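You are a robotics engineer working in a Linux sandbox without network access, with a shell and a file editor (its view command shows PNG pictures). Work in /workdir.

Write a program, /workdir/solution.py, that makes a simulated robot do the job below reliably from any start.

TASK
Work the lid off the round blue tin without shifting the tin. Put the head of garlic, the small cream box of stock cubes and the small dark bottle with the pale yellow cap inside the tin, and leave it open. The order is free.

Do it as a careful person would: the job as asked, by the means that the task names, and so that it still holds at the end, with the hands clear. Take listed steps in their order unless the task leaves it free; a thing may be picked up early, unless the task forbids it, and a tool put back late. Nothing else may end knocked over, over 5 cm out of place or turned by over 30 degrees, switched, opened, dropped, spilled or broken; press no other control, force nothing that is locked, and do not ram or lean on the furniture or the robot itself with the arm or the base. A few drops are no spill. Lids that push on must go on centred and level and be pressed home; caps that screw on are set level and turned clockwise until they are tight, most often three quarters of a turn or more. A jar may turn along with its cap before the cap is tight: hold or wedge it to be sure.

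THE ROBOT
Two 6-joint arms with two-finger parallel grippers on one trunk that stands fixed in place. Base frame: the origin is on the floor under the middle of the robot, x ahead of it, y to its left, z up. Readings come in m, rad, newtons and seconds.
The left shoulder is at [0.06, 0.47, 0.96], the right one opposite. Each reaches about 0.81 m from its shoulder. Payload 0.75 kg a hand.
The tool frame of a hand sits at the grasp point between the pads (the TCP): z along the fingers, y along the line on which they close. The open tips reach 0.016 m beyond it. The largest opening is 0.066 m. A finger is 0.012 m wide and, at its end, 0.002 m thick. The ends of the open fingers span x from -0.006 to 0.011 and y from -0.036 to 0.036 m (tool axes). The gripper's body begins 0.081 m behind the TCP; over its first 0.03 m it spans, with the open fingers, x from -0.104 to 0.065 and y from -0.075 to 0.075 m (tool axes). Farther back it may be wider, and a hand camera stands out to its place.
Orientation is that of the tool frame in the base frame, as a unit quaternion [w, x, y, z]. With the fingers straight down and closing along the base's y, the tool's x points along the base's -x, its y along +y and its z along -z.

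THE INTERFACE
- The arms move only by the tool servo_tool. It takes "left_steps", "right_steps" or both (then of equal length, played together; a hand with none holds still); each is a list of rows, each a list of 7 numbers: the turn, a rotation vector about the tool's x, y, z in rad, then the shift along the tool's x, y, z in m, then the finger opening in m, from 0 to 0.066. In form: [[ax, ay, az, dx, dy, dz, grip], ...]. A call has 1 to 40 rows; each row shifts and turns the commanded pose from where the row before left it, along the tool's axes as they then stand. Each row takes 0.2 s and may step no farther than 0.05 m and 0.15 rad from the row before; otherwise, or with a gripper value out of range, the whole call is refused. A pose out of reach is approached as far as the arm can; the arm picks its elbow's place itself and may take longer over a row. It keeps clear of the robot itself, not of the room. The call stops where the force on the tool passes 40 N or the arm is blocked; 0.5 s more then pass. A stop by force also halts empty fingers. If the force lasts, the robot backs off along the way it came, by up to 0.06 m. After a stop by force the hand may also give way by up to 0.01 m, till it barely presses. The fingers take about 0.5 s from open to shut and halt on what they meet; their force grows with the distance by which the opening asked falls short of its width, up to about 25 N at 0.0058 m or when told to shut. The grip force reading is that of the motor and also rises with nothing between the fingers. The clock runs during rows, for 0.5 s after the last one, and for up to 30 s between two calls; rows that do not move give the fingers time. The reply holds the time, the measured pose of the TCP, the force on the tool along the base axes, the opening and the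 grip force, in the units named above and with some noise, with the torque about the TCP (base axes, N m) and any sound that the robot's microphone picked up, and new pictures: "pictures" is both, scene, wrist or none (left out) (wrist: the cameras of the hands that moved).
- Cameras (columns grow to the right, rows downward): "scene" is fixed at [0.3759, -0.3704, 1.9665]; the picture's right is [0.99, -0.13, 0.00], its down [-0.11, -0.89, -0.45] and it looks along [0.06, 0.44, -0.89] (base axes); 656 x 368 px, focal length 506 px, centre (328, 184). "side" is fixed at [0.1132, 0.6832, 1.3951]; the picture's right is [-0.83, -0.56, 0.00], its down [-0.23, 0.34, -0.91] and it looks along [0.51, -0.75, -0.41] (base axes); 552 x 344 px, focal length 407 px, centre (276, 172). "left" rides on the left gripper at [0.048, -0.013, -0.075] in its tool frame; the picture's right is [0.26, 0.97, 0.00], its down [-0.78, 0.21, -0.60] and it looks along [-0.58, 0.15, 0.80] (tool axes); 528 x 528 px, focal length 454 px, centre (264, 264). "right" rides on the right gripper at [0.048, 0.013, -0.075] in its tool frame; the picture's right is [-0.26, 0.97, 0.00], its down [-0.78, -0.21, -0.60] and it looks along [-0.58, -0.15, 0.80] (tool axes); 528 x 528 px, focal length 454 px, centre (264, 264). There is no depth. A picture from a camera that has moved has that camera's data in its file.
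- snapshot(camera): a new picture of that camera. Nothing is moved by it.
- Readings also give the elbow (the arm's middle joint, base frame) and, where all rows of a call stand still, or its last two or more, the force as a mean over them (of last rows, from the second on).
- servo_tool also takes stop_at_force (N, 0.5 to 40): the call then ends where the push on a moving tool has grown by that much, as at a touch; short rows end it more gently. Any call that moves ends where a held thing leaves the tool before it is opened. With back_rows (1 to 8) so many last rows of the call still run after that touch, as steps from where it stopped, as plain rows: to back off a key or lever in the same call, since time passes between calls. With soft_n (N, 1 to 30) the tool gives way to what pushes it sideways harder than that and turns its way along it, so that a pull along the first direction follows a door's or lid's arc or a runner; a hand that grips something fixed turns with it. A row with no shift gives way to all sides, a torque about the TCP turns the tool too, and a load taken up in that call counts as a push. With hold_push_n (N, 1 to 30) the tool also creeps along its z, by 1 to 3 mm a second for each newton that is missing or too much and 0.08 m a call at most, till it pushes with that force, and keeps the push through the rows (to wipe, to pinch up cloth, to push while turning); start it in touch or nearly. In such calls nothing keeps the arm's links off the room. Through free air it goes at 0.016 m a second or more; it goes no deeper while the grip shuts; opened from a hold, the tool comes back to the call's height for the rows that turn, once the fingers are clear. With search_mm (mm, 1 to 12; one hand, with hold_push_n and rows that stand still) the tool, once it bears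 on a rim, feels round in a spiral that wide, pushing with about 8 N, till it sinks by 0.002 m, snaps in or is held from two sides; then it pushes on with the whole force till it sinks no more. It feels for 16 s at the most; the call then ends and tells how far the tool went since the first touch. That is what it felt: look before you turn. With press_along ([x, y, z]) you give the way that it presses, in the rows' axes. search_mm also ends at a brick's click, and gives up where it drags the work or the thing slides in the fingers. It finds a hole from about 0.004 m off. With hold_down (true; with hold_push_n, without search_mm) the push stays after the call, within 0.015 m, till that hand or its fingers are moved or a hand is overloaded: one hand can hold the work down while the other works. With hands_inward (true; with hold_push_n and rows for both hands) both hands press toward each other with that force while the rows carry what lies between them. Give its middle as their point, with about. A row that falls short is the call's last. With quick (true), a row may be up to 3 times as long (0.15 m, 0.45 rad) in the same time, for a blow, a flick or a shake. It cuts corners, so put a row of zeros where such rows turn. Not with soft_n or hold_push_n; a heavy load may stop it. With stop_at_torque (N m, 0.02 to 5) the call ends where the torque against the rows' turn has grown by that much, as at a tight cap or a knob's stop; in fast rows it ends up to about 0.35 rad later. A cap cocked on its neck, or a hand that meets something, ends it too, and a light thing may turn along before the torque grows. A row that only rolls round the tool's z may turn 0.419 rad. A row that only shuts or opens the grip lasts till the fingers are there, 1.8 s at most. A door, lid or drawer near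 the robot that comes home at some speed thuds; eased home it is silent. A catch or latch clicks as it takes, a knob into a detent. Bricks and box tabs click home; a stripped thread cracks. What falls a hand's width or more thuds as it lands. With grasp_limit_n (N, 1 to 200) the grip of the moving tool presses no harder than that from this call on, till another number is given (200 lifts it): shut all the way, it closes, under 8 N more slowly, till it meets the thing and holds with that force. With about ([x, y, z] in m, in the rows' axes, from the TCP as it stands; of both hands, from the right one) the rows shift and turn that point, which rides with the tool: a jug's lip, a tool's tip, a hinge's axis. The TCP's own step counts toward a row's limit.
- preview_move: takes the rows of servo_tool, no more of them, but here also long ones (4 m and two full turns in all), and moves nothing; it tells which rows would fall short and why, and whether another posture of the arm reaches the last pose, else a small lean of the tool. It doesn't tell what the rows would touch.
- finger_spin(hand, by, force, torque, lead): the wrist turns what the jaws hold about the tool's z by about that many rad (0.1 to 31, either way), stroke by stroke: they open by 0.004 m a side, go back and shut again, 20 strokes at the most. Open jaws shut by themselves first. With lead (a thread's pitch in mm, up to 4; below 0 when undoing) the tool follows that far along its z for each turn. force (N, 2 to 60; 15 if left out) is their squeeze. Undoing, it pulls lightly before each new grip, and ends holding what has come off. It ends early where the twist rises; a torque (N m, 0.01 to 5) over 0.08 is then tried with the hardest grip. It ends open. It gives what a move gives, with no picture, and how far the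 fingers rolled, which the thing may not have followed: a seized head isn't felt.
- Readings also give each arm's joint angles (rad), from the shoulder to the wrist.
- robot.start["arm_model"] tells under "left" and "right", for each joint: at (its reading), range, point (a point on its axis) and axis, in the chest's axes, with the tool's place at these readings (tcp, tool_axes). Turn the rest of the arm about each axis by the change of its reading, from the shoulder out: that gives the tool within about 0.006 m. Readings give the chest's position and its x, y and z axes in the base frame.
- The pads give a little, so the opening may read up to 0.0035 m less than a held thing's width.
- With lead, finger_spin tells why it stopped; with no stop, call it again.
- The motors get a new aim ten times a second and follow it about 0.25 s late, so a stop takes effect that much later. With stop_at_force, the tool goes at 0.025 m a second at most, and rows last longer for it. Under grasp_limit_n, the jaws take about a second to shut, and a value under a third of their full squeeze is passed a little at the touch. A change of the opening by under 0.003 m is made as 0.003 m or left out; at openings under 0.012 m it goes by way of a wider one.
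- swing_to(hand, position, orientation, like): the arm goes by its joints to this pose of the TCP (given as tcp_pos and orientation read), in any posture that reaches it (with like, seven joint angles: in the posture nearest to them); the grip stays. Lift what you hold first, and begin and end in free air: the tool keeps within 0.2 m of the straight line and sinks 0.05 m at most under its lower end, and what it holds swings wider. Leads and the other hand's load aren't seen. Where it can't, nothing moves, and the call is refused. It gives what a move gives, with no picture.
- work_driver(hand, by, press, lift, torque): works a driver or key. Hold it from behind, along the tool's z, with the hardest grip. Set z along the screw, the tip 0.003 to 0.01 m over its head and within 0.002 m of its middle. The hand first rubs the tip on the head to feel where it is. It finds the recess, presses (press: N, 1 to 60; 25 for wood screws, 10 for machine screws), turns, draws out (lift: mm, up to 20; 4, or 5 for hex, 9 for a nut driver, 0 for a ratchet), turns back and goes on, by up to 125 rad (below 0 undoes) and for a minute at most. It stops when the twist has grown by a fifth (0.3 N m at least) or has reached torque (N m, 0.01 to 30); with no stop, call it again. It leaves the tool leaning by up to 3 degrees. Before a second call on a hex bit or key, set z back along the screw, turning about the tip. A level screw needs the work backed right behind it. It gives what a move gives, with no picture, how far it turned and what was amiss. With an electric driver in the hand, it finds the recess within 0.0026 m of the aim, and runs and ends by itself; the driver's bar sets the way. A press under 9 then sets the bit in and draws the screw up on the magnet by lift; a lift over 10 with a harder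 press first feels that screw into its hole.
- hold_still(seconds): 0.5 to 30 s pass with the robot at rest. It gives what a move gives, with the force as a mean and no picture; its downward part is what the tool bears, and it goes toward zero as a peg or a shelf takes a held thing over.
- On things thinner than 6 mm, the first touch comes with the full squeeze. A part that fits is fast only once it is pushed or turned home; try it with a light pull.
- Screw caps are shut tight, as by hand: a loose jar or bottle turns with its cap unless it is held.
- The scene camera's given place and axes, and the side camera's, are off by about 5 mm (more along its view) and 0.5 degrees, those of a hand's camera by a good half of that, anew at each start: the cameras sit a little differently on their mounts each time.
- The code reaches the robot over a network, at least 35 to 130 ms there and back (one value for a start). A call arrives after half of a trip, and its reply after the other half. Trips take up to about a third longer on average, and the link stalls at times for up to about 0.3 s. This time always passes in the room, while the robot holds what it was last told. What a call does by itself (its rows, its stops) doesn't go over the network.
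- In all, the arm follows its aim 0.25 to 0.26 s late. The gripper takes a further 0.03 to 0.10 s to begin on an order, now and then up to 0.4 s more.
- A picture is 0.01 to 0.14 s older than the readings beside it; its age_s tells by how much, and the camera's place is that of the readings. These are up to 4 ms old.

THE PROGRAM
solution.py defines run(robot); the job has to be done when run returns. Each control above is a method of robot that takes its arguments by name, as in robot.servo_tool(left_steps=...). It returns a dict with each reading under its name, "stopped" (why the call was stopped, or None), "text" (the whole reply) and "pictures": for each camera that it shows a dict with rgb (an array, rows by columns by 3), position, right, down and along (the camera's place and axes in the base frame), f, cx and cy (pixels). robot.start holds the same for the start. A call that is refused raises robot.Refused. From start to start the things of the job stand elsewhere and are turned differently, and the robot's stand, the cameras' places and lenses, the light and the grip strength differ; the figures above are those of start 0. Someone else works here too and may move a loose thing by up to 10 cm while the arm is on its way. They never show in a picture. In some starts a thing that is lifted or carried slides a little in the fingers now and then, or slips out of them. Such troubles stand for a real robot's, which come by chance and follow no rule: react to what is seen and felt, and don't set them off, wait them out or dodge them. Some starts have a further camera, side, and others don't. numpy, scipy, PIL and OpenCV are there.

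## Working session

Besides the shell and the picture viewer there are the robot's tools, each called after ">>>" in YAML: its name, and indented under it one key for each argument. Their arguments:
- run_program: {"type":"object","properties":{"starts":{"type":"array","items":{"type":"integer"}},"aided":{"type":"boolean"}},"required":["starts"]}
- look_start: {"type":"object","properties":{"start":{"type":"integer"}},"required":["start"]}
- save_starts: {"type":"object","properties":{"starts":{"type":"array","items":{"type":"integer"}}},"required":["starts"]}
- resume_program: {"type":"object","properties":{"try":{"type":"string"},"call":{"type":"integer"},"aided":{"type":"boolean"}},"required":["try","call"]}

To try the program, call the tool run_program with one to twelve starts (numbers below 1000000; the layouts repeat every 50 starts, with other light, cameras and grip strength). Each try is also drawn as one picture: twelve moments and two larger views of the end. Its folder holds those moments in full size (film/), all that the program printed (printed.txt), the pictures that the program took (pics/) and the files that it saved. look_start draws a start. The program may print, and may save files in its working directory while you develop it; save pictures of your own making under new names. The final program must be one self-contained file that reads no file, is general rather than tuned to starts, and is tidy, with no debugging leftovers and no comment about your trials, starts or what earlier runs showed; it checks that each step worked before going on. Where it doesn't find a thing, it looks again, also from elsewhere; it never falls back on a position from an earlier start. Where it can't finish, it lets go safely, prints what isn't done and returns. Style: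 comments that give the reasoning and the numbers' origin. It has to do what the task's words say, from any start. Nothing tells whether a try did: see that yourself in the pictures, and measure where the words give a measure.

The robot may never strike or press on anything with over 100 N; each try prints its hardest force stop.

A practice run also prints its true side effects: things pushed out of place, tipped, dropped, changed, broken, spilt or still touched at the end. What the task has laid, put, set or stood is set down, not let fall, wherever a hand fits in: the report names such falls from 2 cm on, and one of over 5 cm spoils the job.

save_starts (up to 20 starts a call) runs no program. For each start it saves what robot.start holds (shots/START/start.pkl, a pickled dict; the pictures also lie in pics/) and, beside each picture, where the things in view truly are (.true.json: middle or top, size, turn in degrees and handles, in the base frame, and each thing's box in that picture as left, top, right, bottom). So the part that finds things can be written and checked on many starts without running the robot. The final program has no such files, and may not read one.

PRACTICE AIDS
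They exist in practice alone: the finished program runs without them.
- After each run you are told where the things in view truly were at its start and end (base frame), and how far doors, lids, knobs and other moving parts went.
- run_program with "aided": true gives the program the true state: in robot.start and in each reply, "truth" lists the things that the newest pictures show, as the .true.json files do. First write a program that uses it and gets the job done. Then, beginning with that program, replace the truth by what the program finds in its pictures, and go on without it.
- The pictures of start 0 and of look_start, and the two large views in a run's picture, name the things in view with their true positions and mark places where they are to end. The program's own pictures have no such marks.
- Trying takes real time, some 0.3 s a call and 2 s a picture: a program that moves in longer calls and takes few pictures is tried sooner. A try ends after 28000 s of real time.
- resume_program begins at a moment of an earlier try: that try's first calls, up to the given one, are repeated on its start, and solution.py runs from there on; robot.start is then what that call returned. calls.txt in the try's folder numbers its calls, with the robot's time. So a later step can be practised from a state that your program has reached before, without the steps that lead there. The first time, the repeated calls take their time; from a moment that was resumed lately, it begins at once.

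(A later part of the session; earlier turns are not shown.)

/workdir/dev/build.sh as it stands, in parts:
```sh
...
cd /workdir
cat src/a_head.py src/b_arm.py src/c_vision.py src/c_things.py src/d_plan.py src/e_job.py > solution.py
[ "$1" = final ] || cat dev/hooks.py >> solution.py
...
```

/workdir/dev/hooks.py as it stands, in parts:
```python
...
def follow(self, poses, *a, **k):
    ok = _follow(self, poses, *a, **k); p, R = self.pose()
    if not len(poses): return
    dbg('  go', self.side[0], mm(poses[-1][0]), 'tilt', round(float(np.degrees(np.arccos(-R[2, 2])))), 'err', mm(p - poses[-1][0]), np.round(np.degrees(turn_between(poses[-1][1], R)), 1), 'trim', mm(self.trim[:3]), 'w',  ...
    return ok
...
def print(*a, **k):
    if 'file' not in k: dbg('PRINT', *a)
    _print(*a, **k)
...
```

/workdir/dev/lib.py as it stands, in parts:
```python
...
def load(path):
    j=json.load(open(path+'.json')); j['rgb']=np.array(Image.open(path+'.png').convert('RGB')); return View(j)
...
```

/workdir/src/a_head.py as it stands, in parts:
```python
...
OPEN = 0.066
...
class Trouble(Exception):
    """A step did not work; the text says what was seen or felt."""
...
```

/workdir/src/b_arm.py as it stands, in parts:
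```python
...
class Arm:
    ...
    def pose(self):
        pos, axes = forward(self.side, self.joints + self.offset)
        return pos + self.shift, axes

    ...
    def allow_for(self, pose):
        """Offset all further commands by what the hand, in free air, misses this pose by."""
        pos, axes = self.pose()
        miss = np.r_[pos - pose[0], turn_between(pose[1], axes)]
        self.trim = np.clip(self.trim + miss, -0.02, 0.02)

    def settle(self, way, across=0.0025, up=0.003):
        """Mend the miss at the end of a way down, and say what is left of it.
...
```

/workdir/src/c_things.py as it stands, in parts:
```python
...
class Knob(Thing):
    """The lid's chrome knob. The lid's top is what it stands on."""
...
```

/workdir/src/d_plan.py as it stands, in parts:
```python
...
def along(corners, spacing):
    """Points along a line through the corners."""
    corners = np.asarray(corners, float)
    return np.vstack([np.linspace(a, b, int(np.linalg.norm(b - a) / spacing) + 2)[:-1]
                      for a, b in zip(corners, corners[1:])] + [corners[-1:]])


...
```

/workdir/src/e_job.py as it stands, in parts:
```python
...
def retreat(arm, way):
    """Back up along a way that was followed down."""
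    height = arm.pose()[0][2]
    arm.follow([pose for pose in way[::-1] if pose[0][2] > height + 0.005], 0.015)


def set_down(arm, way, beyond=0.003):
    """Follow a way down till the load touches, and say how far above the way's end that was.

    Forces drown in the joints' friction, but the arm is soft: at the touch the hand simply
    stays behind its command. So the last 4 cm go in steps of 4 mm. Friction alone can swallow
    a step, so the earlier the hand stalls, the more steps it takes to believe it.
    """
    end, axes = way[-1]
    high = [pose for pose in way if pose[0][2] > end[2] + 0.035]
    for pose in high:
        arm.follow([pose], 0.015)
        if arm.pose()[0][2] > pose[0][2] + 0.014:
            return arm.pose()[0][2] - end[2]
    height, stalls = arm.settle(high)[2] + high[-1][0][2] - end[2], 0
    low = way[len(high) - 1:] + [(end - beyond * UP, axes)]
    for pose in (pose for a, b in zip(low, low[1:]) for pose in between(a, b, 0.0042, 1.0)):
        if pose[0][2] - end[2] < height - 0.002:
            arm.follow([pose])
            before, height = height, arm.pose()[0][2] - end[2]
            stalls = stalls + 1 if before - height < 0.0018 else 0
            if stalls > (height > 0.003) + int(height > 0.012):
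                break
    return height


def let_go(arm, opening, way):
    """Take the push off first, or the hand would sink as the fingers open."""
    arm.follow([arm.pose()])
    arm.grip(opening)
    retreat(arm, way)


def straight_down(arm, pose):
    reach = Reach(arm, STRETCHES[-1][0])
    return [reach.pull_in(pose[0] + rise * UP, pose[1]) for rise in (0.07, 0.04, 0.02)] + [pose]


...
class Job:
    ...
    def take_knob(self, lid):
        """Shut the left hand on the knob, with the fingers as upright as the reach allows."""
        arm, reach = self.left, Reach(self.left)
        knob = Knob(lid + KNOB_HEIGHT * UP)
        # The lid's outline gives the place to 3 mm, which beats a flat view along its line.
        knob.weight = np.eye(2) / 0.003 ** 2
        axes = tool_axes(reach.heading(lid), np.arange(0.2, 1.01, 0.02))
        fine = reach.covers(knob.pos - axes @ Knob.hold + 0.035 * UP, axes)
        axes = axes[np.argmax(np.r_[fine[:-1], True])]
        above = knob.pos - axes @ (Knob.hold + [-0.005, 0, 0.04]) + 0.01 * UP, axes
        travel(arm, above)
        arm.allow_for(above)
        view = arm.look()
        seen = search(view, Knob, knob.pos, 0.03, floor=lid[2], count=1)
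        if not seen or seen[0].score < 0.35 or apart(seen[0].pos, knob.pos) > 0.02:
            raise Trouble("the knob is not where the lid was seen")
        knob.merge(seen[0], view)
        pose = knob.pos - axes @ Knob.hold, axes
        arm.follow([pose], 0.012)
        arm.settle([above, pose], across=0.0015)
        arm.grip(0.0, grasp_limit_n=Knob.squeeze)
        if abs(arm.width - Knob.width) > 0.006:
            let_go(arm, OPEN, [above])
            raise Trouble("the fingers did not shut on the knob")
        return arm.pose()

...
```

View /workdir/dev/m.png

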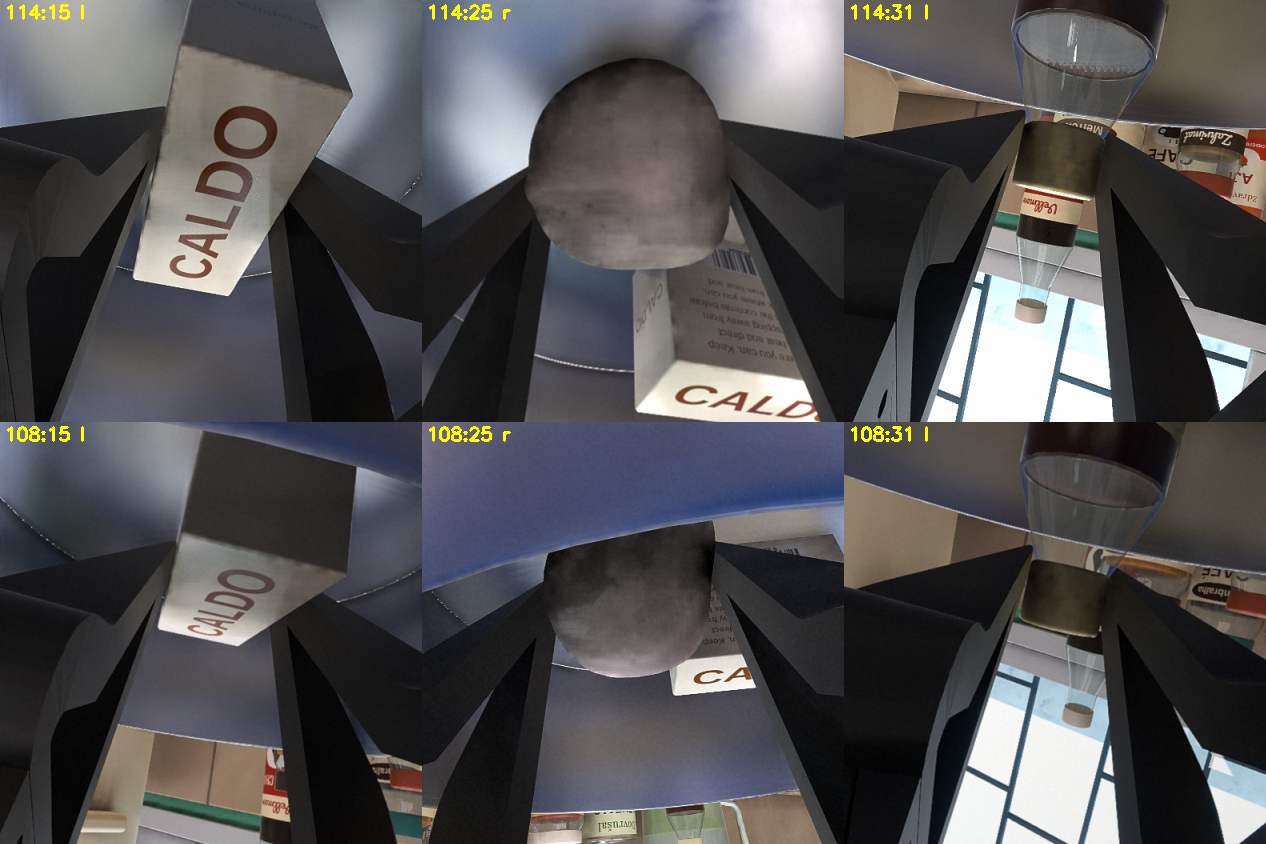

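```bash
cd /workdir; python - <<'E'
def sub(f,a,b):
    s=open(f).read(); assert s.count(a)==1,(f,a,s.count(a)); open(f,'w').write(s.replace(a,b))
J='src/e_job.py'
sub(J,"        arm.allow_for(above)\n","")
sub(J,'''        pose = knob.pos - axes @ Knob.hold, axes
        arm.follow([pose], 0.012)
        arm.settle([above, pose], across=0.0015)
''','''        # The tips end on the lid. Coming straight down, they cannot push the tin along.
        way = straight_down(arm, (knob.pos - axes @ Knob.hold, axes))
        if set_down(arm, way, 0.0) > 0.007:
            retreat(arm, way)
            raise Trouble("the fingers do not get down to the knob")
        arm.follow([arm.pose()])
''')
sub(J,"            let_go(arm, OPEN, [above])\n","            let_go(arm, OPEN, way)\n")
sub(J,'''"""Follow a way down till the load touches, and say how far above the way's end that was.''','''"""Follow a way down till something touches, and say how far above its end that was.''')
E
python - <<'E'
import json,numpy as np
L=json.load(open('/workdir/dev/layouts.json'))
for k,l in L.items():
    t=np.array(l['tin']); print(k,t,'box',(np.array(l['box'][:2])-t).round(3),'gar',(np.array(l['gar'][:2])-t).round(3),'bot',(np.array(l['bot'][:2])-t).round(3), 'dL',[round(float(np.linalg.norm(np.array(l[n][:2])-[.06,.47])),2) for n in ('tin','box','gar','bot')], 'dR',[round(float(np.linalg.norm(np.array(l[n][:2])-[.06,-.47])),2) for n in ('tin','gar')])
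E
```

```text
0 [0.49 0.03] box [-0.083  0.227] gar [-0.119 -0.156] bot [0.258 0.14 ] dL [0.62, 0.41, 0.67, 0.75] dR [0.66, 0.46]
1 [0.44 0.08] box [-0.015  0.231] gar [-0.083 -0.183] bot [0.222 0.137] dL [0.54, 0.4, 0.65, 0.65] dR [0.67, 0.47]
2 [ 0.44 -0.12] box [-0.091  0.301] gar [-0.12  -0.149] bot [0.232 0.168] dL [0.7, 0.41, 0.78, 0.74] dR [0.52, 0.33]
3 [ 0.49 -0.07] box [0.097 0.253] gar [-0.119 -0.198] bot [0.169 0.172] dL [0.69, 0.6, 0.8, 0.7] dR [0.59, 0.37]
4 [0.44 0.08] box [-0.004  0.189] gar [-0.061 -0.248] bot [0.173 0.101] dL [0.54, 0.43, 0.71, 0.62] dR [0.67, 0.44]
5 [ 0.44 -0.07] box [-0.001  0.205] gar [-0.098 -0.256] bot [0.161 0.087] dL [0.66, 0.51, 0.84, 0.71] dR [0.55, 0.32]
6 [ 0.44 -0.07] box [-0.072  0.237] gar [-0.046 -0.227] bot [0.178 0.143] dL [0.66, 0.43, 0.84, 0.68] dR [0.55, 0.38]
7 [0.44 0.08] box [-0.035  0.151] gar [-0.084 -0.295] bot [0.186 0.182] dL [0.54, 0.42, 0.75, 0.6] dR [0.67, 0.39]
8 [ 0.54 -0.02] box [0.043 0.199] gar [-0.023 -0.19 ] bot [0.184 0.205] dL [0.69, 0.6, 0.82, 0.72] dR [0.66, 0.53]
9 [ 0.44 -0.07] box [-0.008  0.32 ] gar [-0.128 -0.188] bot [0.206 0.183] dL [0.66, 0.43, 0.77, 0.69] dR [0.55, 0.33]
10 [ 0.49 -0.07] box [0.005 0.328] gar [-0.128 -0.167] bot [0.183 0.125] dL [0.69, 0.48, 0.77, 0.74] dR [0.59, 0.38]
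11 [ 0.44 -0.02] box [-0.006  0.132] gar [-0.123 -0.198] bot [0.14  0.065] dL [0.62, 0.52, 0.73, 0.67] dR [0.59, 0.36]
12 [ 0.49 -0.02] box [0.022 0.291] gar [-0.083 -0.253] bot [0.145 0.187] dL [0.65, 0.49, 0.82, 0.65] dR [0.62, 0.4]
13 [0.44 0.08] box [0.044 0.154] gar [-0.013 -0.169] bot [0.152 0.122] dL [0.54, 0.49, 0.67, 0.6] dR [0.67, 0.53]
14 [ 0.44 -0.02] box [0.058 0.216] gar [-0.058 -0.201] bot [0.227 0.121] dL [0.62, 0.52, 0.76, 0.71] dR [0.59, 0.41]
15 [0.44 0.08] box [-0.111  0.155] gar [-0.043 -0.25 ] bot [0.124 0.169] dL [0.54, 0.36, 0.72, 0.55] dR [0.67, 0.45]
16 [0.44 0.03] box [0.075 0.25 ] gar [-0.07  -0.227] bot [0.181 0.101] dL [0.58, 0.49, 0.74, 0.66] dR [0.63, 0.41]
17 [ 0.44 -0.02] box [0.091 0.237] gar [ 0.026 -0.145] bot [0.17  0.043] dL [0.62, 0.53, 0.75, 0.71] dR [0.59, 0.51]
18 [ 0.49 -0.02] box [-0.133  0.241] gar [-0.08  -0.226] bot [0.145 0.067] dL [0.65, 0.39, 0.8, 0.71] dR [0.62, 0.42]
19 [0.44 0.03] box [-0.116  0.212] gar [-0.032 -0.143] bot [0.204 0.179] dL [0.58, 0.35, 0.68, 0.64] dR [0.63, 0.5]
```

```bash
cd /workdir; ls; ls src dev; wc -l src/*.py; cat dev/build.sh
```

```text
dbg.txt
dev
pics
runs
shots
solution.py
src
start0
dev:
aided_old.py
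box.pkl
build.sh
cal.pkl
d2.py
data.py
det.py
ds.py
hooks.py
layouts.json
lib.py
lib0.py
m.png
m1.png
m2.png
m3.png
mkbox.py
mkset.py
ml.py
mont.py
mp.py
old
picks.py
set.pkl
t1.py
t10.py
t11.py
t12.py
t13.py
t14.py
t15.py
t16.py
t17.py
t18.py
t19.py
t2.py
t20.py
t21.py
t22.py
t23.py
t24.py
t25.py
t26.py
t27.py
t28.py
t3.py
t4.py
t5.py
t6.py
t7.py
t8.py
t9.py
tinfits.pkl
vis.py
x_lid.py

src:
a_head.py
b_arm.py
c_things.py
c_vision.py
d_plan.py
e_job.py
   73 src/a_head.py
  246 src/b_arm.py
  307 src/c_things.py
  266 src/c_vision.py
  181 src/d_plan.py
  493 src/e_job.py
 1566 total
#!/bin/bash
cd /workdir
cat src/a_head.py src/b_arm.py src/c_vision.py src/c_things.py src/d_plan.py src/e_job.py > solution.py
[ "$1" = final ] || cat dev/hooks.py >> solution.py
(cd /tmp && python -c "exec(open('/workdir/solution.py').read())") && wc -l solution.py
```

```bash
cd /workdir; cat src/a_head.py src/b_arm.py
```

```text
"""Open the round blue tin and put the garlic, the stock cubes and the small bottle into it."""

import itertools
from collections import Counter
from types import SimpleNamespace

import cv2
import numpy as np
from scipy.optimize import least_squares
from scipy.spatial.transform import Rotation

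# Sizes in metres, measured on the counter and on the things themselves.
COUNTER = 0.91
TIN_RADIUS, RIM, TIN_FLOOR = 0.098, 0.995, 0.914
LID_RADIUS, LID_TOP, LID_SKIRT = 0.1003, 0.995, 0.014
KNOB_HEIGHT = 0.015
OPEN = 0.066
UP = np.array([0.0, 0.0, 1.0])


class Trouble(Exception):
    """A step did not work; the text says what was seen or felt."""


def turn(vector):
    """The rotation matrix of a rotation vector, or of each in an array of them."""
    vector = np.array(vector, float)
    return Rotation.from_rotvec(vector.reshape(-1, 3)).as_matrix().reshape(vector.shape + (3,))


def turn_between(a, b):
    """The rotation vector, in base axes, that takes orientation a to b."""
    return Rotation.from_matrix(b @ a.T).as_rotvec()


def about(axis, angle):
    """Turns about a base axis (0, 1, 2 for x, y, z) by one angle or by an array of them."""
    matrix = np.zeros(np.shape(angle) + (3, 3))
    i, j = (axis + 1) % 3, (axis + 2) % 3
    matrix[..., axis, axis] = 1
    matrix[..., i, i] = matrix[..., j, j] = np.cos(angle)
    matrix[..., j, i] = np.sin(angle)
    matrix[..., i, j] = -matrix[..., j, i]
    return matrix


def tool_axes(heading, tilt, roll=0.0):
    """Fingers down but swung forward by tilt toward heading; unrolled, the camera is behind."""
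    return about(2, heading) @ about(1, np.pi - tilt) @ about(2, roll)


def level(angle):
    return np.array([np.cos(angle), np.sin(angle), 0.0])


def at_height(point, z):
    return np.array([point[0], point[1], z])


def apart(a, b):
    """Distance as seen from above."""
    return np.linalg.norm(np.asarray(a)[..., :2] - np.asarray(b)[..., :2], axis=-1)


def ramp(x, low, high):
    return np.clip((x - low) / (high - low), 0.0, 1.0)


def grid(*values):
    """All combinations of the values, as one flat array for each."""
    return [v.ravel() for v in np.meshgrid(*values, indexing="ij")]


# ---------------------------------------------------------------------------------- the arms

# Link lengths and the kink of the upper arm follow from robot.start["arm_model"].
SHOULDER = {"left": np.array([0.06, 0.47, 0.96]), "right": np.array([0.06, -0.47, 0.96])}
SIGNS = {"left": np.array([-1, 1, 1, -1, 1, -1]), "right": np.ones(6)}
UPPER_ARM, FOREARM, HAND, KINK = 0.30594, 0.3, 0.1997, 0.1974
# The wrist's joints stay about 0.1 rad inside their ranges, which leaves room for the
# calibration and for the friction lead.
WRIST_BEND, WRIST_ROLL = 2.10, 2.9
# A nearly straight wrist has to spin its two roll joints to make the smallest turn.
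WRIST_STRAIGHT = 0.2
# How far the wrist may get from the shoulder, and what that adds to a plan's cost. Toward
# full stretch (0.606) the joints' friction alone reads as nearly the 40 N that stop a move.
STRETCHES = ((0.580, 0.0), (0.590, 2.0), (0.597, 5.0))


def forward(side, q):
    """The TCP's position and axes for six joint angles."""
    swing = about(2, q[0])
    fore = swing @ about(1, q[1] + q[2])
    axes = fore @ about(2, q[3]) @ about(1, q[4]) @ about(2, q[5])
    elbow = SHOULDER[side] + swing @ about(1, q[1] + KINK)[:, 2] * UPPER_ARM
    return elbow + fore[:, 2] * FOREARM + axes[:, 2] * HAND, axes


def inverse(side, pos, axes):
    """Joint angles (elbow up) and the wrist's distance, for one pose or an array of them."""
    wrist = pos - axes[..., 2] * HAND - SHOULDER[side]
    span = np.linalg.norm(wrist, axis=-1)
    cosine = np.minimum(span, 0.602) ** 2 - UPPER_ARM ** 2 - FOREARM ** 2
    bend = np.arccos(np.clip(cosine / (2 * UPPER_ARM * FOREARM), -1, 1))
    swing = np.arctan2(wrist[..., 1], wrist[..., 0])
    lift = (np.arctan2(np.hypot(wrist[..., 0], wrist[..., 1]), wrist[..., 2])
            - np.arctan2(FOREARM * np.sin(bend), UPPER_ARM + FOREARM * np.cos(bend)))
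    rest = np.swapaxes(about(2, swing) @ about(1, lift + bend), -1, -2) @ axes
    q = np.stack([swing, lift - KINK, bend + KINK,
                  np.arctan2(rest[..., 1, 2], rest[..., 0, 2]),
                  np.arccos(np.clip(rest[..., 2, 2], -1, 1)),
                  np.arctan2(rest[..., 2, 1], -rest[..., 2, 0])], axis=-1)
    return q, span


def between(a, b, step, angle, roll=0.0):
    """Poses from a (left out) to b. The wrist goes straight, so it stays within reach. Of
    the turn, roll is made about the tool's own z and the rest by the shortest way."""
    swing = turn_between(a[1], b[1] @ about(2, -roll))
    wrist_a, wrist_b = a[0] - a[1][:, 2] * HAND, b[0] - b[1][:, 2] * HAND
    whole = np.linalg.norm(swing + roll * a[1][:, 2])
    n = int(np.ceil(max(np.linalg.norm(b[0] - a[0]) / step, whole / angle, 1e-6)))
    part = np.arange(1, n + 1) / n
    axes = turn(part[:, None] * swing) @ a[1] @ about(2, part * roll)
    return list(zip(wrist_a + part[:, None] * (wrist_b - wrist_a) + axes[..., 2] * HAND, axes))


class Reach:
    """What an arm gets at, with its wrist no farther from the shoulder than stretch."""

    def __init__(self, arm, stretch=STRETCHES[0][0]):
        self.side, self.shift, self.stretch = arm.side, arm.shift, stretch
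        self.shoulder = SHOULDER[arm.side] + arm.shift

    def heading(self, point):
        d = point - self.shoulder
        return np.arctan2(d[..., 1], d[..., 0])

    def judge(self, pos, axes):
        """Whether the poses are near enough, and whether they suit the wrist."""
        q, span = inverse(self.side, pos - self.shift, axes)
        return ((span <= self.stretch) & (q[..., 4] < WRIST_BEND),
                (q[..., 4] > WRIST_STRAIGHT) & (np.abs(q[..., [3, 5]]) < WRIST_ROLL).all(axis=-1))

    def covers(self, pos, axes):
        return np.logical_and(*self.judge(pos, axes))

    def lean(self, pos, axes):
        """Bring poses into reach by swinging the fingers away from the shoulder."""
        pos, axes = np.broadcast_arrays(np.asarray(pos)[..., None], axes)
        pos, axes = pos[..., 0], axes.copy()
        out = np.cross(pos - self.shoulder, UP)
        out /= np.linalg.norm(out, axis=-1, keepdims=True)
        flat_pos, flat_out, flat = pos.reshape(-1, 3), out.reshape(-1, 3), axes.reshape(-1, 3, 3)
        left = np.arange(len(flat))
        for _ in range(30):
            left = left[~self.judge(flat_pos[left], flat[left])[0]]
            if not len(left):
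                break
            flat[left] = turn(0.03 * flat_out[left]) @ flat[left]
        return pos, axes

    def pull_in(self, pos, axes):
        """Bring poses into reach by moving them level toward the shoulder, then by leaning."""
        wrist = pos - axes[..., 2] * HAND - self.shoulder
        allowed = np.sqrt(np.maximum((self.stretch - 0.001) ** 2 - wrist[..., 2:] ** 2, 0.01))
        excess = 1 - allowed / np.linalg.norm(wrist[..., :2], axis=-1, keepdims=True)
        return self.lean(pos - np.maximum(excess, 0) * wrist * [1, 1, 0], axes)


class Arm:
    """One arm, moved and read in true coordinates.

    Two errors lie between a command and the fingertips. Friction makes each joint stop short
    of its aim, so commands lead the wanted path by that much. And the joints are read a few
    degrees off, which calibrate() measures with the hand's camera.
    """

    def __init__(self, robot, side):
        self.robot, self.side = robot, side
        self.offset, self.shift, self.eye_error = np.zeros(6), np.zeros(3), np.zeros(3)
        self.opening, self.heard = OPEN, ""
        self.take(robot.start)
        self.start_anew()

    def take(self, reply):
        self.joints = np.delete(reply[self.side + "_joint angles"], 2) * SIGNS[self.side]
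        self.width = reply[self.side + "_width"]
        lines = reply.get("text", "").splitlines()
        self.heard += "".join(line for line in lines if line.startswith("heard"))

    def start_anew(self):
        """After a stop or a swing the robot's commanded pose is the measured one."""
        self.aim = forward(self.side, self.joints)
        self.way, self.trim = np.zeros(6), np.zeros(6)

    def pose(self):
        pos, axes = forward(self.side, self.joints + self.offset)
        return pos + self.shift, axes

    def solve(self, pos, axes):
        """The joint readings at which the hand truly has this pose."""
        return inverse(self.side, pos - self.shift, axes)[0] - self.offset

    def lag(self, q, way):
        """Where the joints rest relative to their aim after moving the given ways (rad).

        Both parts were measured by moving each joint to and fro; the shoulder's grow with
        the reach, as its load does.
        """
        far = apart(forward(self.side, q)[0], SHOULDER[self.side]) - 0.36
        sag = np.array([0, 2 + 50 * far, 1 - 15 * far, 0, 2 + 15 * far, 0])
        friction = np.array([2.5, 15.5 + 21 * far, 8.5, 4, 4.5, 3])
        return (sag - way * friction) / 1000

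    def rows(self, path):
        """The rows that take the hand along the path; the aim moves on with them."""
        rows, q = [], self.joints
        for pose in path:
            goal = self.solve(*pose)
            goal[4] = min(goal[4], WRIST_BEND + 0.07)
            # A joint that has under 3 mrad to go is led only in part, so it does not hunt.
            self.way = np.clip(self.way + (goal - q) / 0.003, -1, 1)
            q = goal
            pos, axes = forward(self.side, q - self.lag(q, self.way))
            aim = pos - self.trim[:3], turn(-self.trim[3:]) @ axes
            for pos, axes in between(self.aim, aim, 0.045, 0.14):
                rows.append([*(self.aim[1].T @ turn_between(self.aim[1], axes)).tolist(),
                             *(self.aim[1].T @ (pos - self.aim[0])).tolist(), self.opening])
                self.aim = pos, axes
        return rows + [[0.0] * 6 + [self.opening]]

    def send(self, rows, **options):
        """Play the rows. False after a force stop that stretch explains; Trouble after others."""
        for k in range(0, len(rows), 40):
            reply = self.robot.servo_tool(**{self.side + "_steps": rows[k:k + 40]}, **options)
            self.take(reply)
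            stop = reply["stopped"] or ("out of reach" if "out of reach" in reply["text"] else "")
            if stop:
                self.start_anew()
                if "force" in stop and inverse(self.side, *self.aim)[1] > 0.555:
                    return False
                raise Trouble(f"the {self.side} arm stopped: {stop.split(';')[0]}")
        return True

    def follow(self, poses, step=0.03):
        """Go through the poses, by at most step (m) a row."""
        path = [self.pose()]
        for pose in poses:
            part = between(path[-1], pose, step, 0.1)
            roll = np.array([self.solve(*each)[5] for each in path[-1:] + part])
            # A jump of a whole turn means that the short way crosses the end of the roll's range.
            if np.abs(np.diff(roll)).max() > 4.5:
                part = between(path[-1], pose, step, 0.1, roll[-1] - roll[0])
            path += part
        for _ in range(4):
            if self.send(self.rows(path[1:] or path)):
                return
            pos, axes = self.pose()
            off = [np.linalg.norm(p - pos) + 0.1 * np.linalg.norm(a - axes) for p, a in path]
            path = path[np.argmin(off):]
        raise Trouble(f"the {self.side} arm keeps being stopped by force")

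    def allow_for(self, pose):
        """Offset all further commands by what the hand, in free air, misses this pose by."""
        pos, axes = self.pose()
        miss = np.r_[pos - pose[0], turn_between(pose[1], axes)]
        self.trim = np.clip(self.trim + miss, -0.02, 0.02)

    def settle(self, way, across=0.0025, up=0.003):
        """Mend the miss at the end of a way down, and say what is left of it.

        A joint that turns back has first to cross its friction, which is not known well enough
        for small steps; so the hand backs off and comes in again. Free moves end within 1 cm:
        a hand that stays higher than that rests on something and must not be pushed on.
        """
        for _ in range(2):
            miss = self.pose()[0] - way[-1][0]
            if miss[2] > 0.012 or (np.linalg.norm(miss[:2]) < across and abs(miss[2]) < up):
                break
            self.allow_for(way[-1])
            self.follow(way[-2:], 0.012)
        return self.pose()[0] - way[-1][0]

    def grip(self, opening, **options):
        self.opening = float(np.clip(opening, 0.0, OPEN))
        for _ in range(3):
            if self.send([[0.0] * 6 + [self.opening]] * 2, **options):
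                break

    def holds(self):
        """The thinnest thing of the job is 2 cm across, so empty jaws shut much farther."""
        return self.opening == 0 and self.width > 0.012

    def swing(self, pos, axes):
        """Go by the joints to a pose as it is read, and into the posture that inverse() has."""
        x, y, z, w = Rotation.from_matrix(axes).as_quat()
        like = np.insert(inverse(self.side, pos, axes)[0] * SIGNS[self.side], 2, 0.0)
        self.take(self.robot.swing_to(hand=self.side, position=pos.tolist(),
                                      orientation=[w, x, y, z], like=like.tolist()))
        self.start_anew()

    def look(self):
        """A picture from the hand, placed where the camera truly is."""
        view = View(self.robot.snapshot(camera=self.side)["pictures"][self.side])
        pos, axes = forward(self.side, self.joints)
        view.joints = self.joints
        view.mount = (view.eye - pos) @ axes, view.axes @ axes
        self.place(view)
        view.hide_fingers(self.width)
        return view

    def place(self, view):
        pos, axes = forward(self.side, view.joints + self.offset)
        view.hand = pos + self.shift, axes
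        view.eye = view.hand[0] + axes @ (view.mount[0] - self.eye_error)
        view.axes = view.mount[1] @ axes.T
```

```bash
cd /workdir; cat src/e_job.py
```

```text
# ---------------------------------------------------------------------------------- the moves

# Heights of the TCP that clear the tin and the things, and also the tallest jar (1.16).
TRAVEL, OVERVIEW = 1.09, 1.19


def viewpoint(arm, point, distance, tilt=0.1, aside=0.0, lowest=1.06):
    """A pose from which the hand's camera sees the point in the part of its picture that the
    fingers leave free. It is tilted more, or turned less aside, only as far as it takes to be
    in reach and in front of the trunk."""
    reach, side = Reach(arm), np.sign(SHOULDER[arm.side][1])
    part, tilt = grid(np.linspace(1, 0, 4), np.arange(tilt, 0.9, 0.03))
    axes = tool_axes(reach.heading(point) + part * aside, tilt)
    eye, ray = axes @ [0.048, -0.013 * side, -0.075], axes @ [-0.41, 0.105 * side, 0.906]
    distance = np.maximum(distance, (point[2] - eye[:, 2] - lowest) / ray[:, 2])
    pos = point - eye - distance[:, None] * ray
    cost = tilt - part + 10 * np.maximum(0.2 - pos[:, 0], 0)
    k = np.argmin(np.where(reach.covers(pos, axes), cost, 10 - tilt + part))
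    return reach.pull_in(pos[k], axes[k])


def travel(arm, pose):
    """Go to the pose; unless it is close by, go up first and cross at a safe height."""
    here, reach = arm.pose(), Reach(arm, STRETCHES[1][0])
    ends = [here, pose] if apart(here[0], pose[0]) > 0.02 else []
    way = [reach.pull_in(at_height(pos, TRAVEL), axes) for pos, axes in ends if pos[2] < TRAVEL]
    arm.follow(way + [pose], 0.04)


def look_at(arm, point, distance, **options):
    travel(arm, viewpoint(arm, point, distance, **options))
    return arm.look()


def parking(arm):
    """Short of the counter and out to the side, where the scene camera looks past the arm."""
    pos = np.array([0.27, 0.52 * np.sign(SHOULDER[arm.side][1]), 1.17])
    return pos, tool_axes(Reach(arm).heading(pos), 0.15)


def park(arm):
    if apart(arm.pose()[0], parking(arm)[0]) > 0.04:
        travel(arm, parking(arm))
    if arm.opening != OPEN:
        arm.grip(OPEN)


def retreat(arm, way):
    """Back up along a way that was followed down."""
    height = arm.pose()[0][2]
    arm.follow([pose for pose in way[::-1] if pose[0][2] > height + 0.005], 0.015)


def set_down(arm, way, beyond=0.003):
    """Follow a way down till something touches, and say how far above its end that was.

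    Forces drown in the joints' friction, but the arm is soft: at the touch the hand simply
    stays behind its command. So the last 4 cm go in steps of 4 mm. Friction alone can swallow
    a step, so the earlier the hand stalls, the more steps it takes to believe it.
    """
    end, axes = way[-1]
    high = [pose for pose in way if pose[0][2] > end[2] + 0.035]
    for pose in high:
        arm.follow([pose], 0.015)
        if arm.pose()[0][2] > pose[0][2] + 0.014:
            return arm.pose()[0][2] - end[2]
    height, stalls = arm.settle(high)[2] + high[-1][0][2] - end[2], 0
    low = way[len(high) - 1:] + [(end - beyond * UP, axes)]
    for pose in (pose for a, b in zip(low, low[1:]) for pose in between(a, b, 0.0042, 1.0)):
        if pose[0][2] - end[2] < height - 0.002:
            arm.follow([pose])
            before, height = height, arm.pose()[0][2] - end[2]
            stalls = stalls + 1 if before - height < 0.0018 else 0
            if stalls > (height > 0.003) + int(height > 0.012):
                break
    return height


def let_go(arm, opening, way):
    """Take the push off first, or the hand would sink as the fingers open."""
    arm.follow([arm.pose()])
    arm.grip(opening)
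    retreat(arm, way)


def straight_down(arm, pose):
    reach = Reach(arm, STRETCHES[-1][0])
    return [reach.pull_in(pose[0] + rise * UP, pose[1]) for rise in (0.07, 0.04, 0.02)] + [pose]


# ------------------------------------------------------------------------------------ the job

class Job:
    def __init__(self, robot):
        self.robot = robot
        self.left, self.right = self.arms = Arm(robot, "left"), Arm(robot, "right")
        self.tin = None         # the middle of its rim, once the arms are calibrated on it
        self.lid = None         # the middle of its top, once it lies on the counter
        self.guesses = {}       # for each thing outside the tin, where the scene camera sees it
        self.inside = {}        # the things in the tin
        self.refuted = []       # guesses that a hand's camera did not bear out
        self.missed = []        # places where the closest look did not show the thing
        self.shunned = []       # places where the way down with a load was blocked
        self.fallen = set()     # things that left the fingers over the tin
        self.failures = Counter()

    def other(self, arm):
        return self.left if arm is self.right else self.right

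    def missing(self):
        return [name for name in KINDS if name not in self.inside]

    def shapes(self, name):
        """A thing is also looked for on its side once something has gone wrong with it."""
        return KINDS[name] if self.failures[name] else KINDS[name][:1]

    def scene(self):
        return View(self.robot.snapshot(camera="scene")["pictures"]["scene"])

    def overlook(self):
        """A scene picture with the arms out of the way."""
        for arm in self.arms:
            park(arm)
        return self.scene()

    def sweep(self):
        """Pictures of the counter from high up, for what the scene camera does not show."""
        for arm, places in ((self.left, (0.38, 0.18, 0.0)), (self.right, (-0.3, -0.1))):
            park(self.other(arm))
            for y in places:
                point = np.array([0.52, y, COUNTER])
                yield look_at(arm, point, 0.42, lowest=OVERVIEW)

    def guess(self, view):
        for name in self.missing():
            found = find(view, self.shapes(name), self.tin, 0.5, least=0.4)
            self.guesses[name] = self.likeliest(found)

    def likeliest(self, found):
        def doubt(thing):
            return 0.3 * sum(apart(thing.pos, place) < 0.025 for place in self.refuted)
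        beside = [thing for thing in found if apart(thing.pos, self.tin) > TIN_RADIUS + 0.008]
        return sorted(beside, key=lambda thing: doubt(thing) - thing.score)

    def solids(self, but=None):
        """What stands about, leaving out the sightings of the thing that is to be moved."""
        things = [found[0] for found in self.guesses.values() if found and found[0].score > 0.55]
        solids = [thing.solid() for thing in things + list(self.inside.values())
                  if but is None or apart(thing.pos, but.pos) > 0.035]
        if self.lid is not None:
            solids.append(Solid(self.lid, LID_RADIUS, self.lid[2] + 0.02))
        return solids

    # ---- finding the tin

    def locate_lid(self, z):
        centre = find_lid(self.overlook(), z)
        if centre is None:
            found = (find_lid(view, z) for view in self.sweep())
            centre = next((centre for centre in found if centre is not None), None)
        if centre is None:
            raise Trouble("the blue lid is nowhere to be seen")
        return centre

    def get_ready(self):
        """Find the tin, and calibrate both arms on its lid from three sides."""
        centre = self.locate_lid(LID_TOP)
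        for arm in self.arms[::-1]:
            views = [look_at(arm, centre, distance, tilt=tilt, aside=aside, lowest=TRAVEL)
                     for distance, tilt, aside in ((0.26, 0.3, 0.45), (0.26, 0.3, -0.45), (0.27, 0, 0))]
            arm.eye_error = find_eye_error(views)
            for view in views:
                arm.place(view)
                view.hide_fingers(arm.width)
            if not calibrate(arm, views, centre):
                raise Trouble(f"the {arm.side} hand's pictures of the lid do not agree")
            park(arm)
        if apart(self.locate_lid(LID_TOP), centre) > 0.015:
            raise Trouble("the tin was moved while the arms were calibrated on it")
        self.tin = centre

    # ---- the lid

    def spot_for_lid(self):
        """A bare place left of the tin, no nearer to the counter's edge and far from things."""
        scene = self.overlook()
        self.guess(scene)
        close = look_at(self.left, at_height(self.tin + [0.02, 0.45, 0], COUNTER), 0.42)
        dx, dy = grid(np.arange(-0.02, 0.061, 0.02), np.arange(0.24, 0.541, 0.02))
        spots = at_height(self.tin, COUNTER) + np.c_[dx, dy, 0 * dx]
        disc = spots[:, None] + rings([(r, 0.0) for r in (0.03, 0.06, 0.09, 0.115)], 24)
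        clear = (bare(scene, disc) | bare(close, disc)).mean(axis=1)
        gap = room(spots, self.solids() + [Solid(self.tin, TIN_RADIUS, RIM)]) - LID_RADIUS
        cost = 20 * (1 - clear) + tightness(gap - 0.02) + 5 * ramp(gap, 0.12, 0.0) + dy - dx
        cost += sum(10 * ramp(apart(spots, place), 0.1, 0.0) for place in self.shunned)
        return spots[np.argmin(cost)]

    def take_knob(self, lid):
        """Shut the left hand on the knob, with the fingers as upright as the reach allows."""
        arm, reach = self.left, Reach(self.left)
        knob = Knob(lid + KNOB_HEIGHT * UP)
        # The lid's outline gives the place to 3 mm, which beats a flat view along its line.
        knob.weight = np.eye(2) / 0.003 ** 2
        axes = tool_axes(reach.heading(lid), np.arange(0.2, 1.01, 0.02))
        fine = reach.covers(knob.pos - axes @ Knob.hold + 0.035 * UP, axes)
        axes = axes[np.argmax(np.r_[fine[:-1], True])]
        above = knob.pos - axes @ (Knob.hold + [-0.005, 0, 0.04]) + 0.01 * UP, axes
        travel(arm, above)
        view = arm.look()
        seen = search(view, Knob, knob.pos, 0.03, floor=lid[2], count=1)
        if not seen or seen[0].score < 0.35 or apart(seen[0].pos, knob.pos) > 0.02:
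            raise Trouble("the knob is not where the lid was seen")
        knob.merge(seen[0], view)
        # The tips end on the lid. Coming straight down, they cannot push the tin along.
        way = straight_down(arm, (knob.pos - axes @ Knob.hold, axes))
        if set_down(arm, way, 0.0) > 0.007:
            retreat(arm, way)
            raise Trouble("the fingers do not get down to the knob")
        arm.follow([arm.pose()])
        arm.grip(0.0, grasp_limit_n=Knob.squeeze)
        if abs(arm.width - Knob.width) > 0.006:
            let_go(arm, OPEN, way)
            raise Trouble("the fingers did not shut on the knob")
        return arm.pose()

    def loose(self):
        """The lid pops as it leaves its seat, and snaps if it goes back into it."""
        return self.left.heard.rfind("pop") > self.left.heard.rfind("snap")

    def work_loose(self, pose):
        """Pull slowly and straight up, so that the tin stays put. If the lid does not come
        free, go back down and rock it a little before the next pull."""
        arm = self.left
        for rock in (0.0, 0.04, 0.07):
            for angle in (rock, -rock, 0.0) if rock else ():
                arm.follow([(pose[0] + 0.004 * UP, pose[1] @ about(0, angle))])
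            arm.follow([(pose[0] + 0.03 * UP, pose[1])], 0.003)
            if self.loose():
                return
            arm.follow([pose], 0.003)
        raise Trouble("the lid does not come off")

    def carry_lid(self, lid, grasp, spot):
        """The way from over the tin down to the spot. The lid has to stay level, so the hand
        keeps its tilt; it turns along with the arm only as far as its wrist stays bent."""
        reach = Reach(self.left, STRETCHES[1][0])
        # The lid's skirt passes 3.5 cm over the bottle, the tallest of the things.
        top = reach.pull_in(grasp[0] + 0.075 * UP, grasp[1])
        for part in np.linspace(1, 0, 6):
            turned = about(2, part * (reach.heading(spot) - reach.heading(lid)))
            pos, axes = spot + LID_SKIRT * UP + turned @ (grasp[0] - lid), turned @ grasp[1]
            way = [top, (at_height(pos, top[0][2]), axes)] + straight_down(self.left, (pos, axes))
            if all(reach.covers(*pose) for pose in way):
                break
        return way

    def open_tin(self):
        arm, lid = self.left, self.tin
        if self.failures["lid"]:
            # The lid may have come down anywhere, and the tin may have been moved.
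            loose = self.loose()
            if loose and blueness(self.overlook(), self.tin) < 0.1:
                self.lid = self.locate_lid(COUNTER + LID_SKIRT)
                return
            lid = self.locate_lid(LID_TOP)
            fit = fit_lid(look_at(arm, lid, 0.3), lid, rise=0.03 * loose, tip=0.3 * loose)
            lid = fit.pos if fit.quality > 0.4 else lid
            self.tin = self.tin if loose else lid
        spot = self.spot_for_lid()
        grasp = self.take_knob(lid)
        way = self.carry_lid(lid, grasp, spot)
        try:
            self.work_loose(grasp)
            arm.follow(way[:1], 0.02)
            if not arm.holds():
                raise Trouble("the knob slipped out of the fingers")
        except Trouble:
            if arm.holds():
                arm.follow([grasp], 0.005)
            let_go(arm, OPEN, way[:1])
            raise
        arm.follow(way[1:2])
        # The draining board's rim and a slide in the fingers make it touch up to 2.5 cm early.
        early = set_down(arm, way[2:])
        if early > 0.025:
            retreat(arm, way[1:])
            arm.follow(way[:1])
            way = straight_down(arm, grasp)
            set_down(arm, way)
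            self.shunned.append(spot)
        let_go(arm, Knob.release, way[-4:])
        if early > 0.025:
            raise Trouble("something lies where it was to be laid")
        self.lid = spot + LID_SKIRT * UP

    # ---- the things

    def check_tin(self, view):
        """Make sure that the tin is open, and follow it if it has been moved."""
        if blueness(view, self.tin) > 0.6:
            self.lid = None
            raise Trouble("the lid still covers the tin")
        fit = fit_tin(view, self.tin)
        if fit.quality > 0.6 and apart(fit.pos, self.tin) > 0.008:
            self.tin = fit.pos

    def confirm(self, arm, name, guess):
        """The thing as two pictures from the hand agree on it, or None.

        The first is taken from above the jars, since the scene camera can mistake their caps
        for things, and from the side away from the tin, which gives the second a different
        line of sight. A clear sighting up to 12 cm off is the thing, moved by someone.
        """
        def sightings(view):
            return [seen for seen in find(view, self.shapes(name), place, 0.12, least=0.45)
                    if (seen.score > 0.7 or apart(seen.pos, place) < 0.03)
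                    and apart(seen.pos, self.tin) > TIN_RADIUS]

        def merit(seen):
            return seen.score + 0.1 * (type(seen) is type(guess))

        reach, place = Reach(arm), guess.pos
        for _ in range(2):
            away = np.sign(reach.heading(self.tin) - reach.heading(place))
            far = look_at(arm, place, 0.36, aside=0.45 * away, lowest=OVERVIEW)
            firsts = sightings(far)
            if not firsts:
                return None
            place = max(firsts, key=merit).pos
            near = look_at(arm, place, 0.27)
            seconds = sightings(near)
            pairs = [(a, b) for a in firsts for b in seconds if a.agrees(b)]
            if pairs:
                thing, second = max(pairs, key=lambda pair: merit(pair[0]) + pair[1].score)
                thing.merge(thing, far)
                thing.merge(second, near)
                return thing
            place = seconds[0].pos if seconds else place
        return None

    def planner(self, thing):
        return Planner(thing, self.tin, self.solids(but=thing), self.shunned)

    def locate(self, name, guesses):
        """The first of the guesses that proves right, with the plan for picking it up."""
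        for guess in guesses[:3]:
            rough = self.planner(guess).whole_move(self.arms)
            arm = rough.arm if rough else min(self.arms, key=lambda a: apart(guess.pos, SHOULDER[a.side]))
            park(self.other(arm))
            thing = self.confirm(arm, name, guess)
            if thing is None:
                self.refuted.append(guess.pos)
                continue
            pick = self.planner(thing).whole_move([arm]) or self.planner(thing).whole_move(self.arms)
            if pick is None:
                raise Trouble(f"there is no safe way to bring the {name} from where it is")
            if pick.arm is not arm:
                park(arm)
            return thing, pick
        return None

    def look_inside(self, name, first, expected=None):
        """The thing as it lies in the tin, or None. The near wall hides part of the floor from
        either hand, so the other one looks too if need be."""
        others = [thing for other, thing in self.inside.items() if other != name]
        for arm in sorted(self.arms, key=lambda arm: arm is not first):
            park(self.other(arm))
            view = look_at(arm, at_height(self.tin, 0.96), 0.30, lowest=TRAVEL)
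            shapes = [type(expected)] if expected else self.shapes(name)
            for seen in find(view, shapes, self.tin, 0.075, least=0.35, floor=TIN_FLOOR):
                if ((seen.score > 0.55 or expected and apart(seen.pos, expected.pos) < 0.025)
                        and all(apart(seen.pos, thing.pos) > 0.03 for thing in others)):
                    return seen
        return None

    def pick_up(self, name, thing, pick):
        arm = pick.arm
        travel(arm, pick.poses[0])
        arm.allow_for(pick.poses[0])
        view, planned = arm.look(), thing.pos.copy()
        seen = search(view, type(thing), planned, 0.02, count=1)
        if seen and seen[0].score > 0.3 and thing.agrees(seen[0]):
            thing.merge(seen[0], view)
        elif all(apart(planned, place) > 0.012 for place in self.missed):
            # If it is found here again, it had not been moved but is hard to see from close by.
            self.missed.append(planned)
            raise Trouble(f"the {name} is no longer where it was seen")
        pick.poses, pick.lift = ([(pos + thing.pos - planned, axes) for pos, axes in poses]
                                 for poses in (pick.poses, pick.lift))
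        arm.grip(pick.opening)
        try:
            arm.follow(pick.poses[1:], 0.012)
            if arm.settle(pick.poses)[2] > 0.007:
                raise Trouble(f"the fingers do not get down to the {name}")
            arm.grip(0.0, grasp_limit_n=thing.squeeze)
            if abs(arm.width - thing.width) > 0.007:
                raise Trouble(f"the fingers shut to {arm.width * 1000:.0f} mm, not on the {name}")
        except Trouble:
            let_go(arm, pick.opening, pick.poses)
            raise
        return arm.pose()

    def put_in(self, name, thing, pick, grasp):
        """Carry the thing over and set it down in the tin; where that fails, put it back."""
        arm, way = pick.arm, []
        try:
            put = self.planner(thing).put(arm, grasp, limit=2 * HOPELESS)
            if put is None:
                raise Trouble(f"there is no room for the {name} in the tin")
            arm.follow(pick.lift, 0.02)
            arm.follow(put.poses[:1])
            if not arm.holds():
                raise Trouble(f"the {name} slipped out of the fingers")
            arm.allow_for(put.poses[0])
            way = put.poses
            # What has slid in the fingers touches up to 3 cm early; higher up it is in the way.
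            if set_down(arm, way, 0.0 if put.hover else 0.003) > 0.03:
                self.shunned.append(put.end.pos)
                raise Trouble(f"the way down into the tin is blocked for the {name}")
        except Trouble:
            if not arm.holds():
                if apart(arm.pose()[0], self.tin) < TIN_RADIUS + 0.05:
                    self.fallen.add(name)
                arm.grip(thing.release)
            retreat(arm, way)
            if arm.holds():
                way = pick.lift[:0:-1] + [grasp]
                set_down(arm, way)
                let_go(arm, pick.opening, way)
            raise
        let_go(arm, thing.release, way)
        return put.end

    def bring(self, name):
        view = self.overlook()
        self.check_tin(view)
        self.guess(view)
        found = self.locate(name, self.guesses[name])
        if found is None and name in self.fallen and (seen := self.look_inside(name, self.left)):
            del self.guesses[name]
            self.inside[name] = seen
            return
        if found is None:
            seen = [thing for view in self.sweep()
                    for thing in find(view, self.shapes(name), self.tin, 0.5, least=0.5)]
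            found = self.locate(name, self.likeliest(seen))
        if found is None:
            raise Trouble("it is nowhere to be seen")
        thing, pick = found
        end = self.put_in(name, thing, pick, self.pick_up(name, thing, pick))
        del self.guesses[name]
        self.inside[name] = end
        pick.arm.grip(OPEN)
        seen = self.look_inside(name, pick.arm, end)
        if seen:
            self.inside[name] = seen
        else:
            print(f"The {name} was set down in the tin, but the pictures do not show it clearly.")

    # ---- the whole

    def next_step(self):
        """What is to be dealt with next; a thing that keeps failing lets the others go first."""
        if self.tin is None:
            return "tin", self.get_ready
        if self.lid is None:
            return "lid", self.open_tin
        name = min(self.missing(), key=lambda name: self.failures[name] // 3, default=None)
        return name, lambda: self.bring(name)

    def do(self):
        for arm in self.arms:
            try:
                arm.swing(*parking(arm))
            except self.robot.Refused:
                travel(arm, parking(arm))
        while True:
            name, step = self.next_step()
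            if name is None or self.failures[name] >= 6:
                break
            try:
                step()
            except (Trouble, self.robot.Refused) as trouble:
                self.failures[name] += 1
                print(f"Trouble with the {name}: {trouble}.")
        self.overlook()
        undone = ["the tin is not open"] * (self.lid is None)
        undone += [f"the {name} is not in the tin" for name in self.missing()]
        print("Not done: " + ", ".join(undone) + "." if undone else "Done.")


def run(robot):
    Job(robot).do()
```

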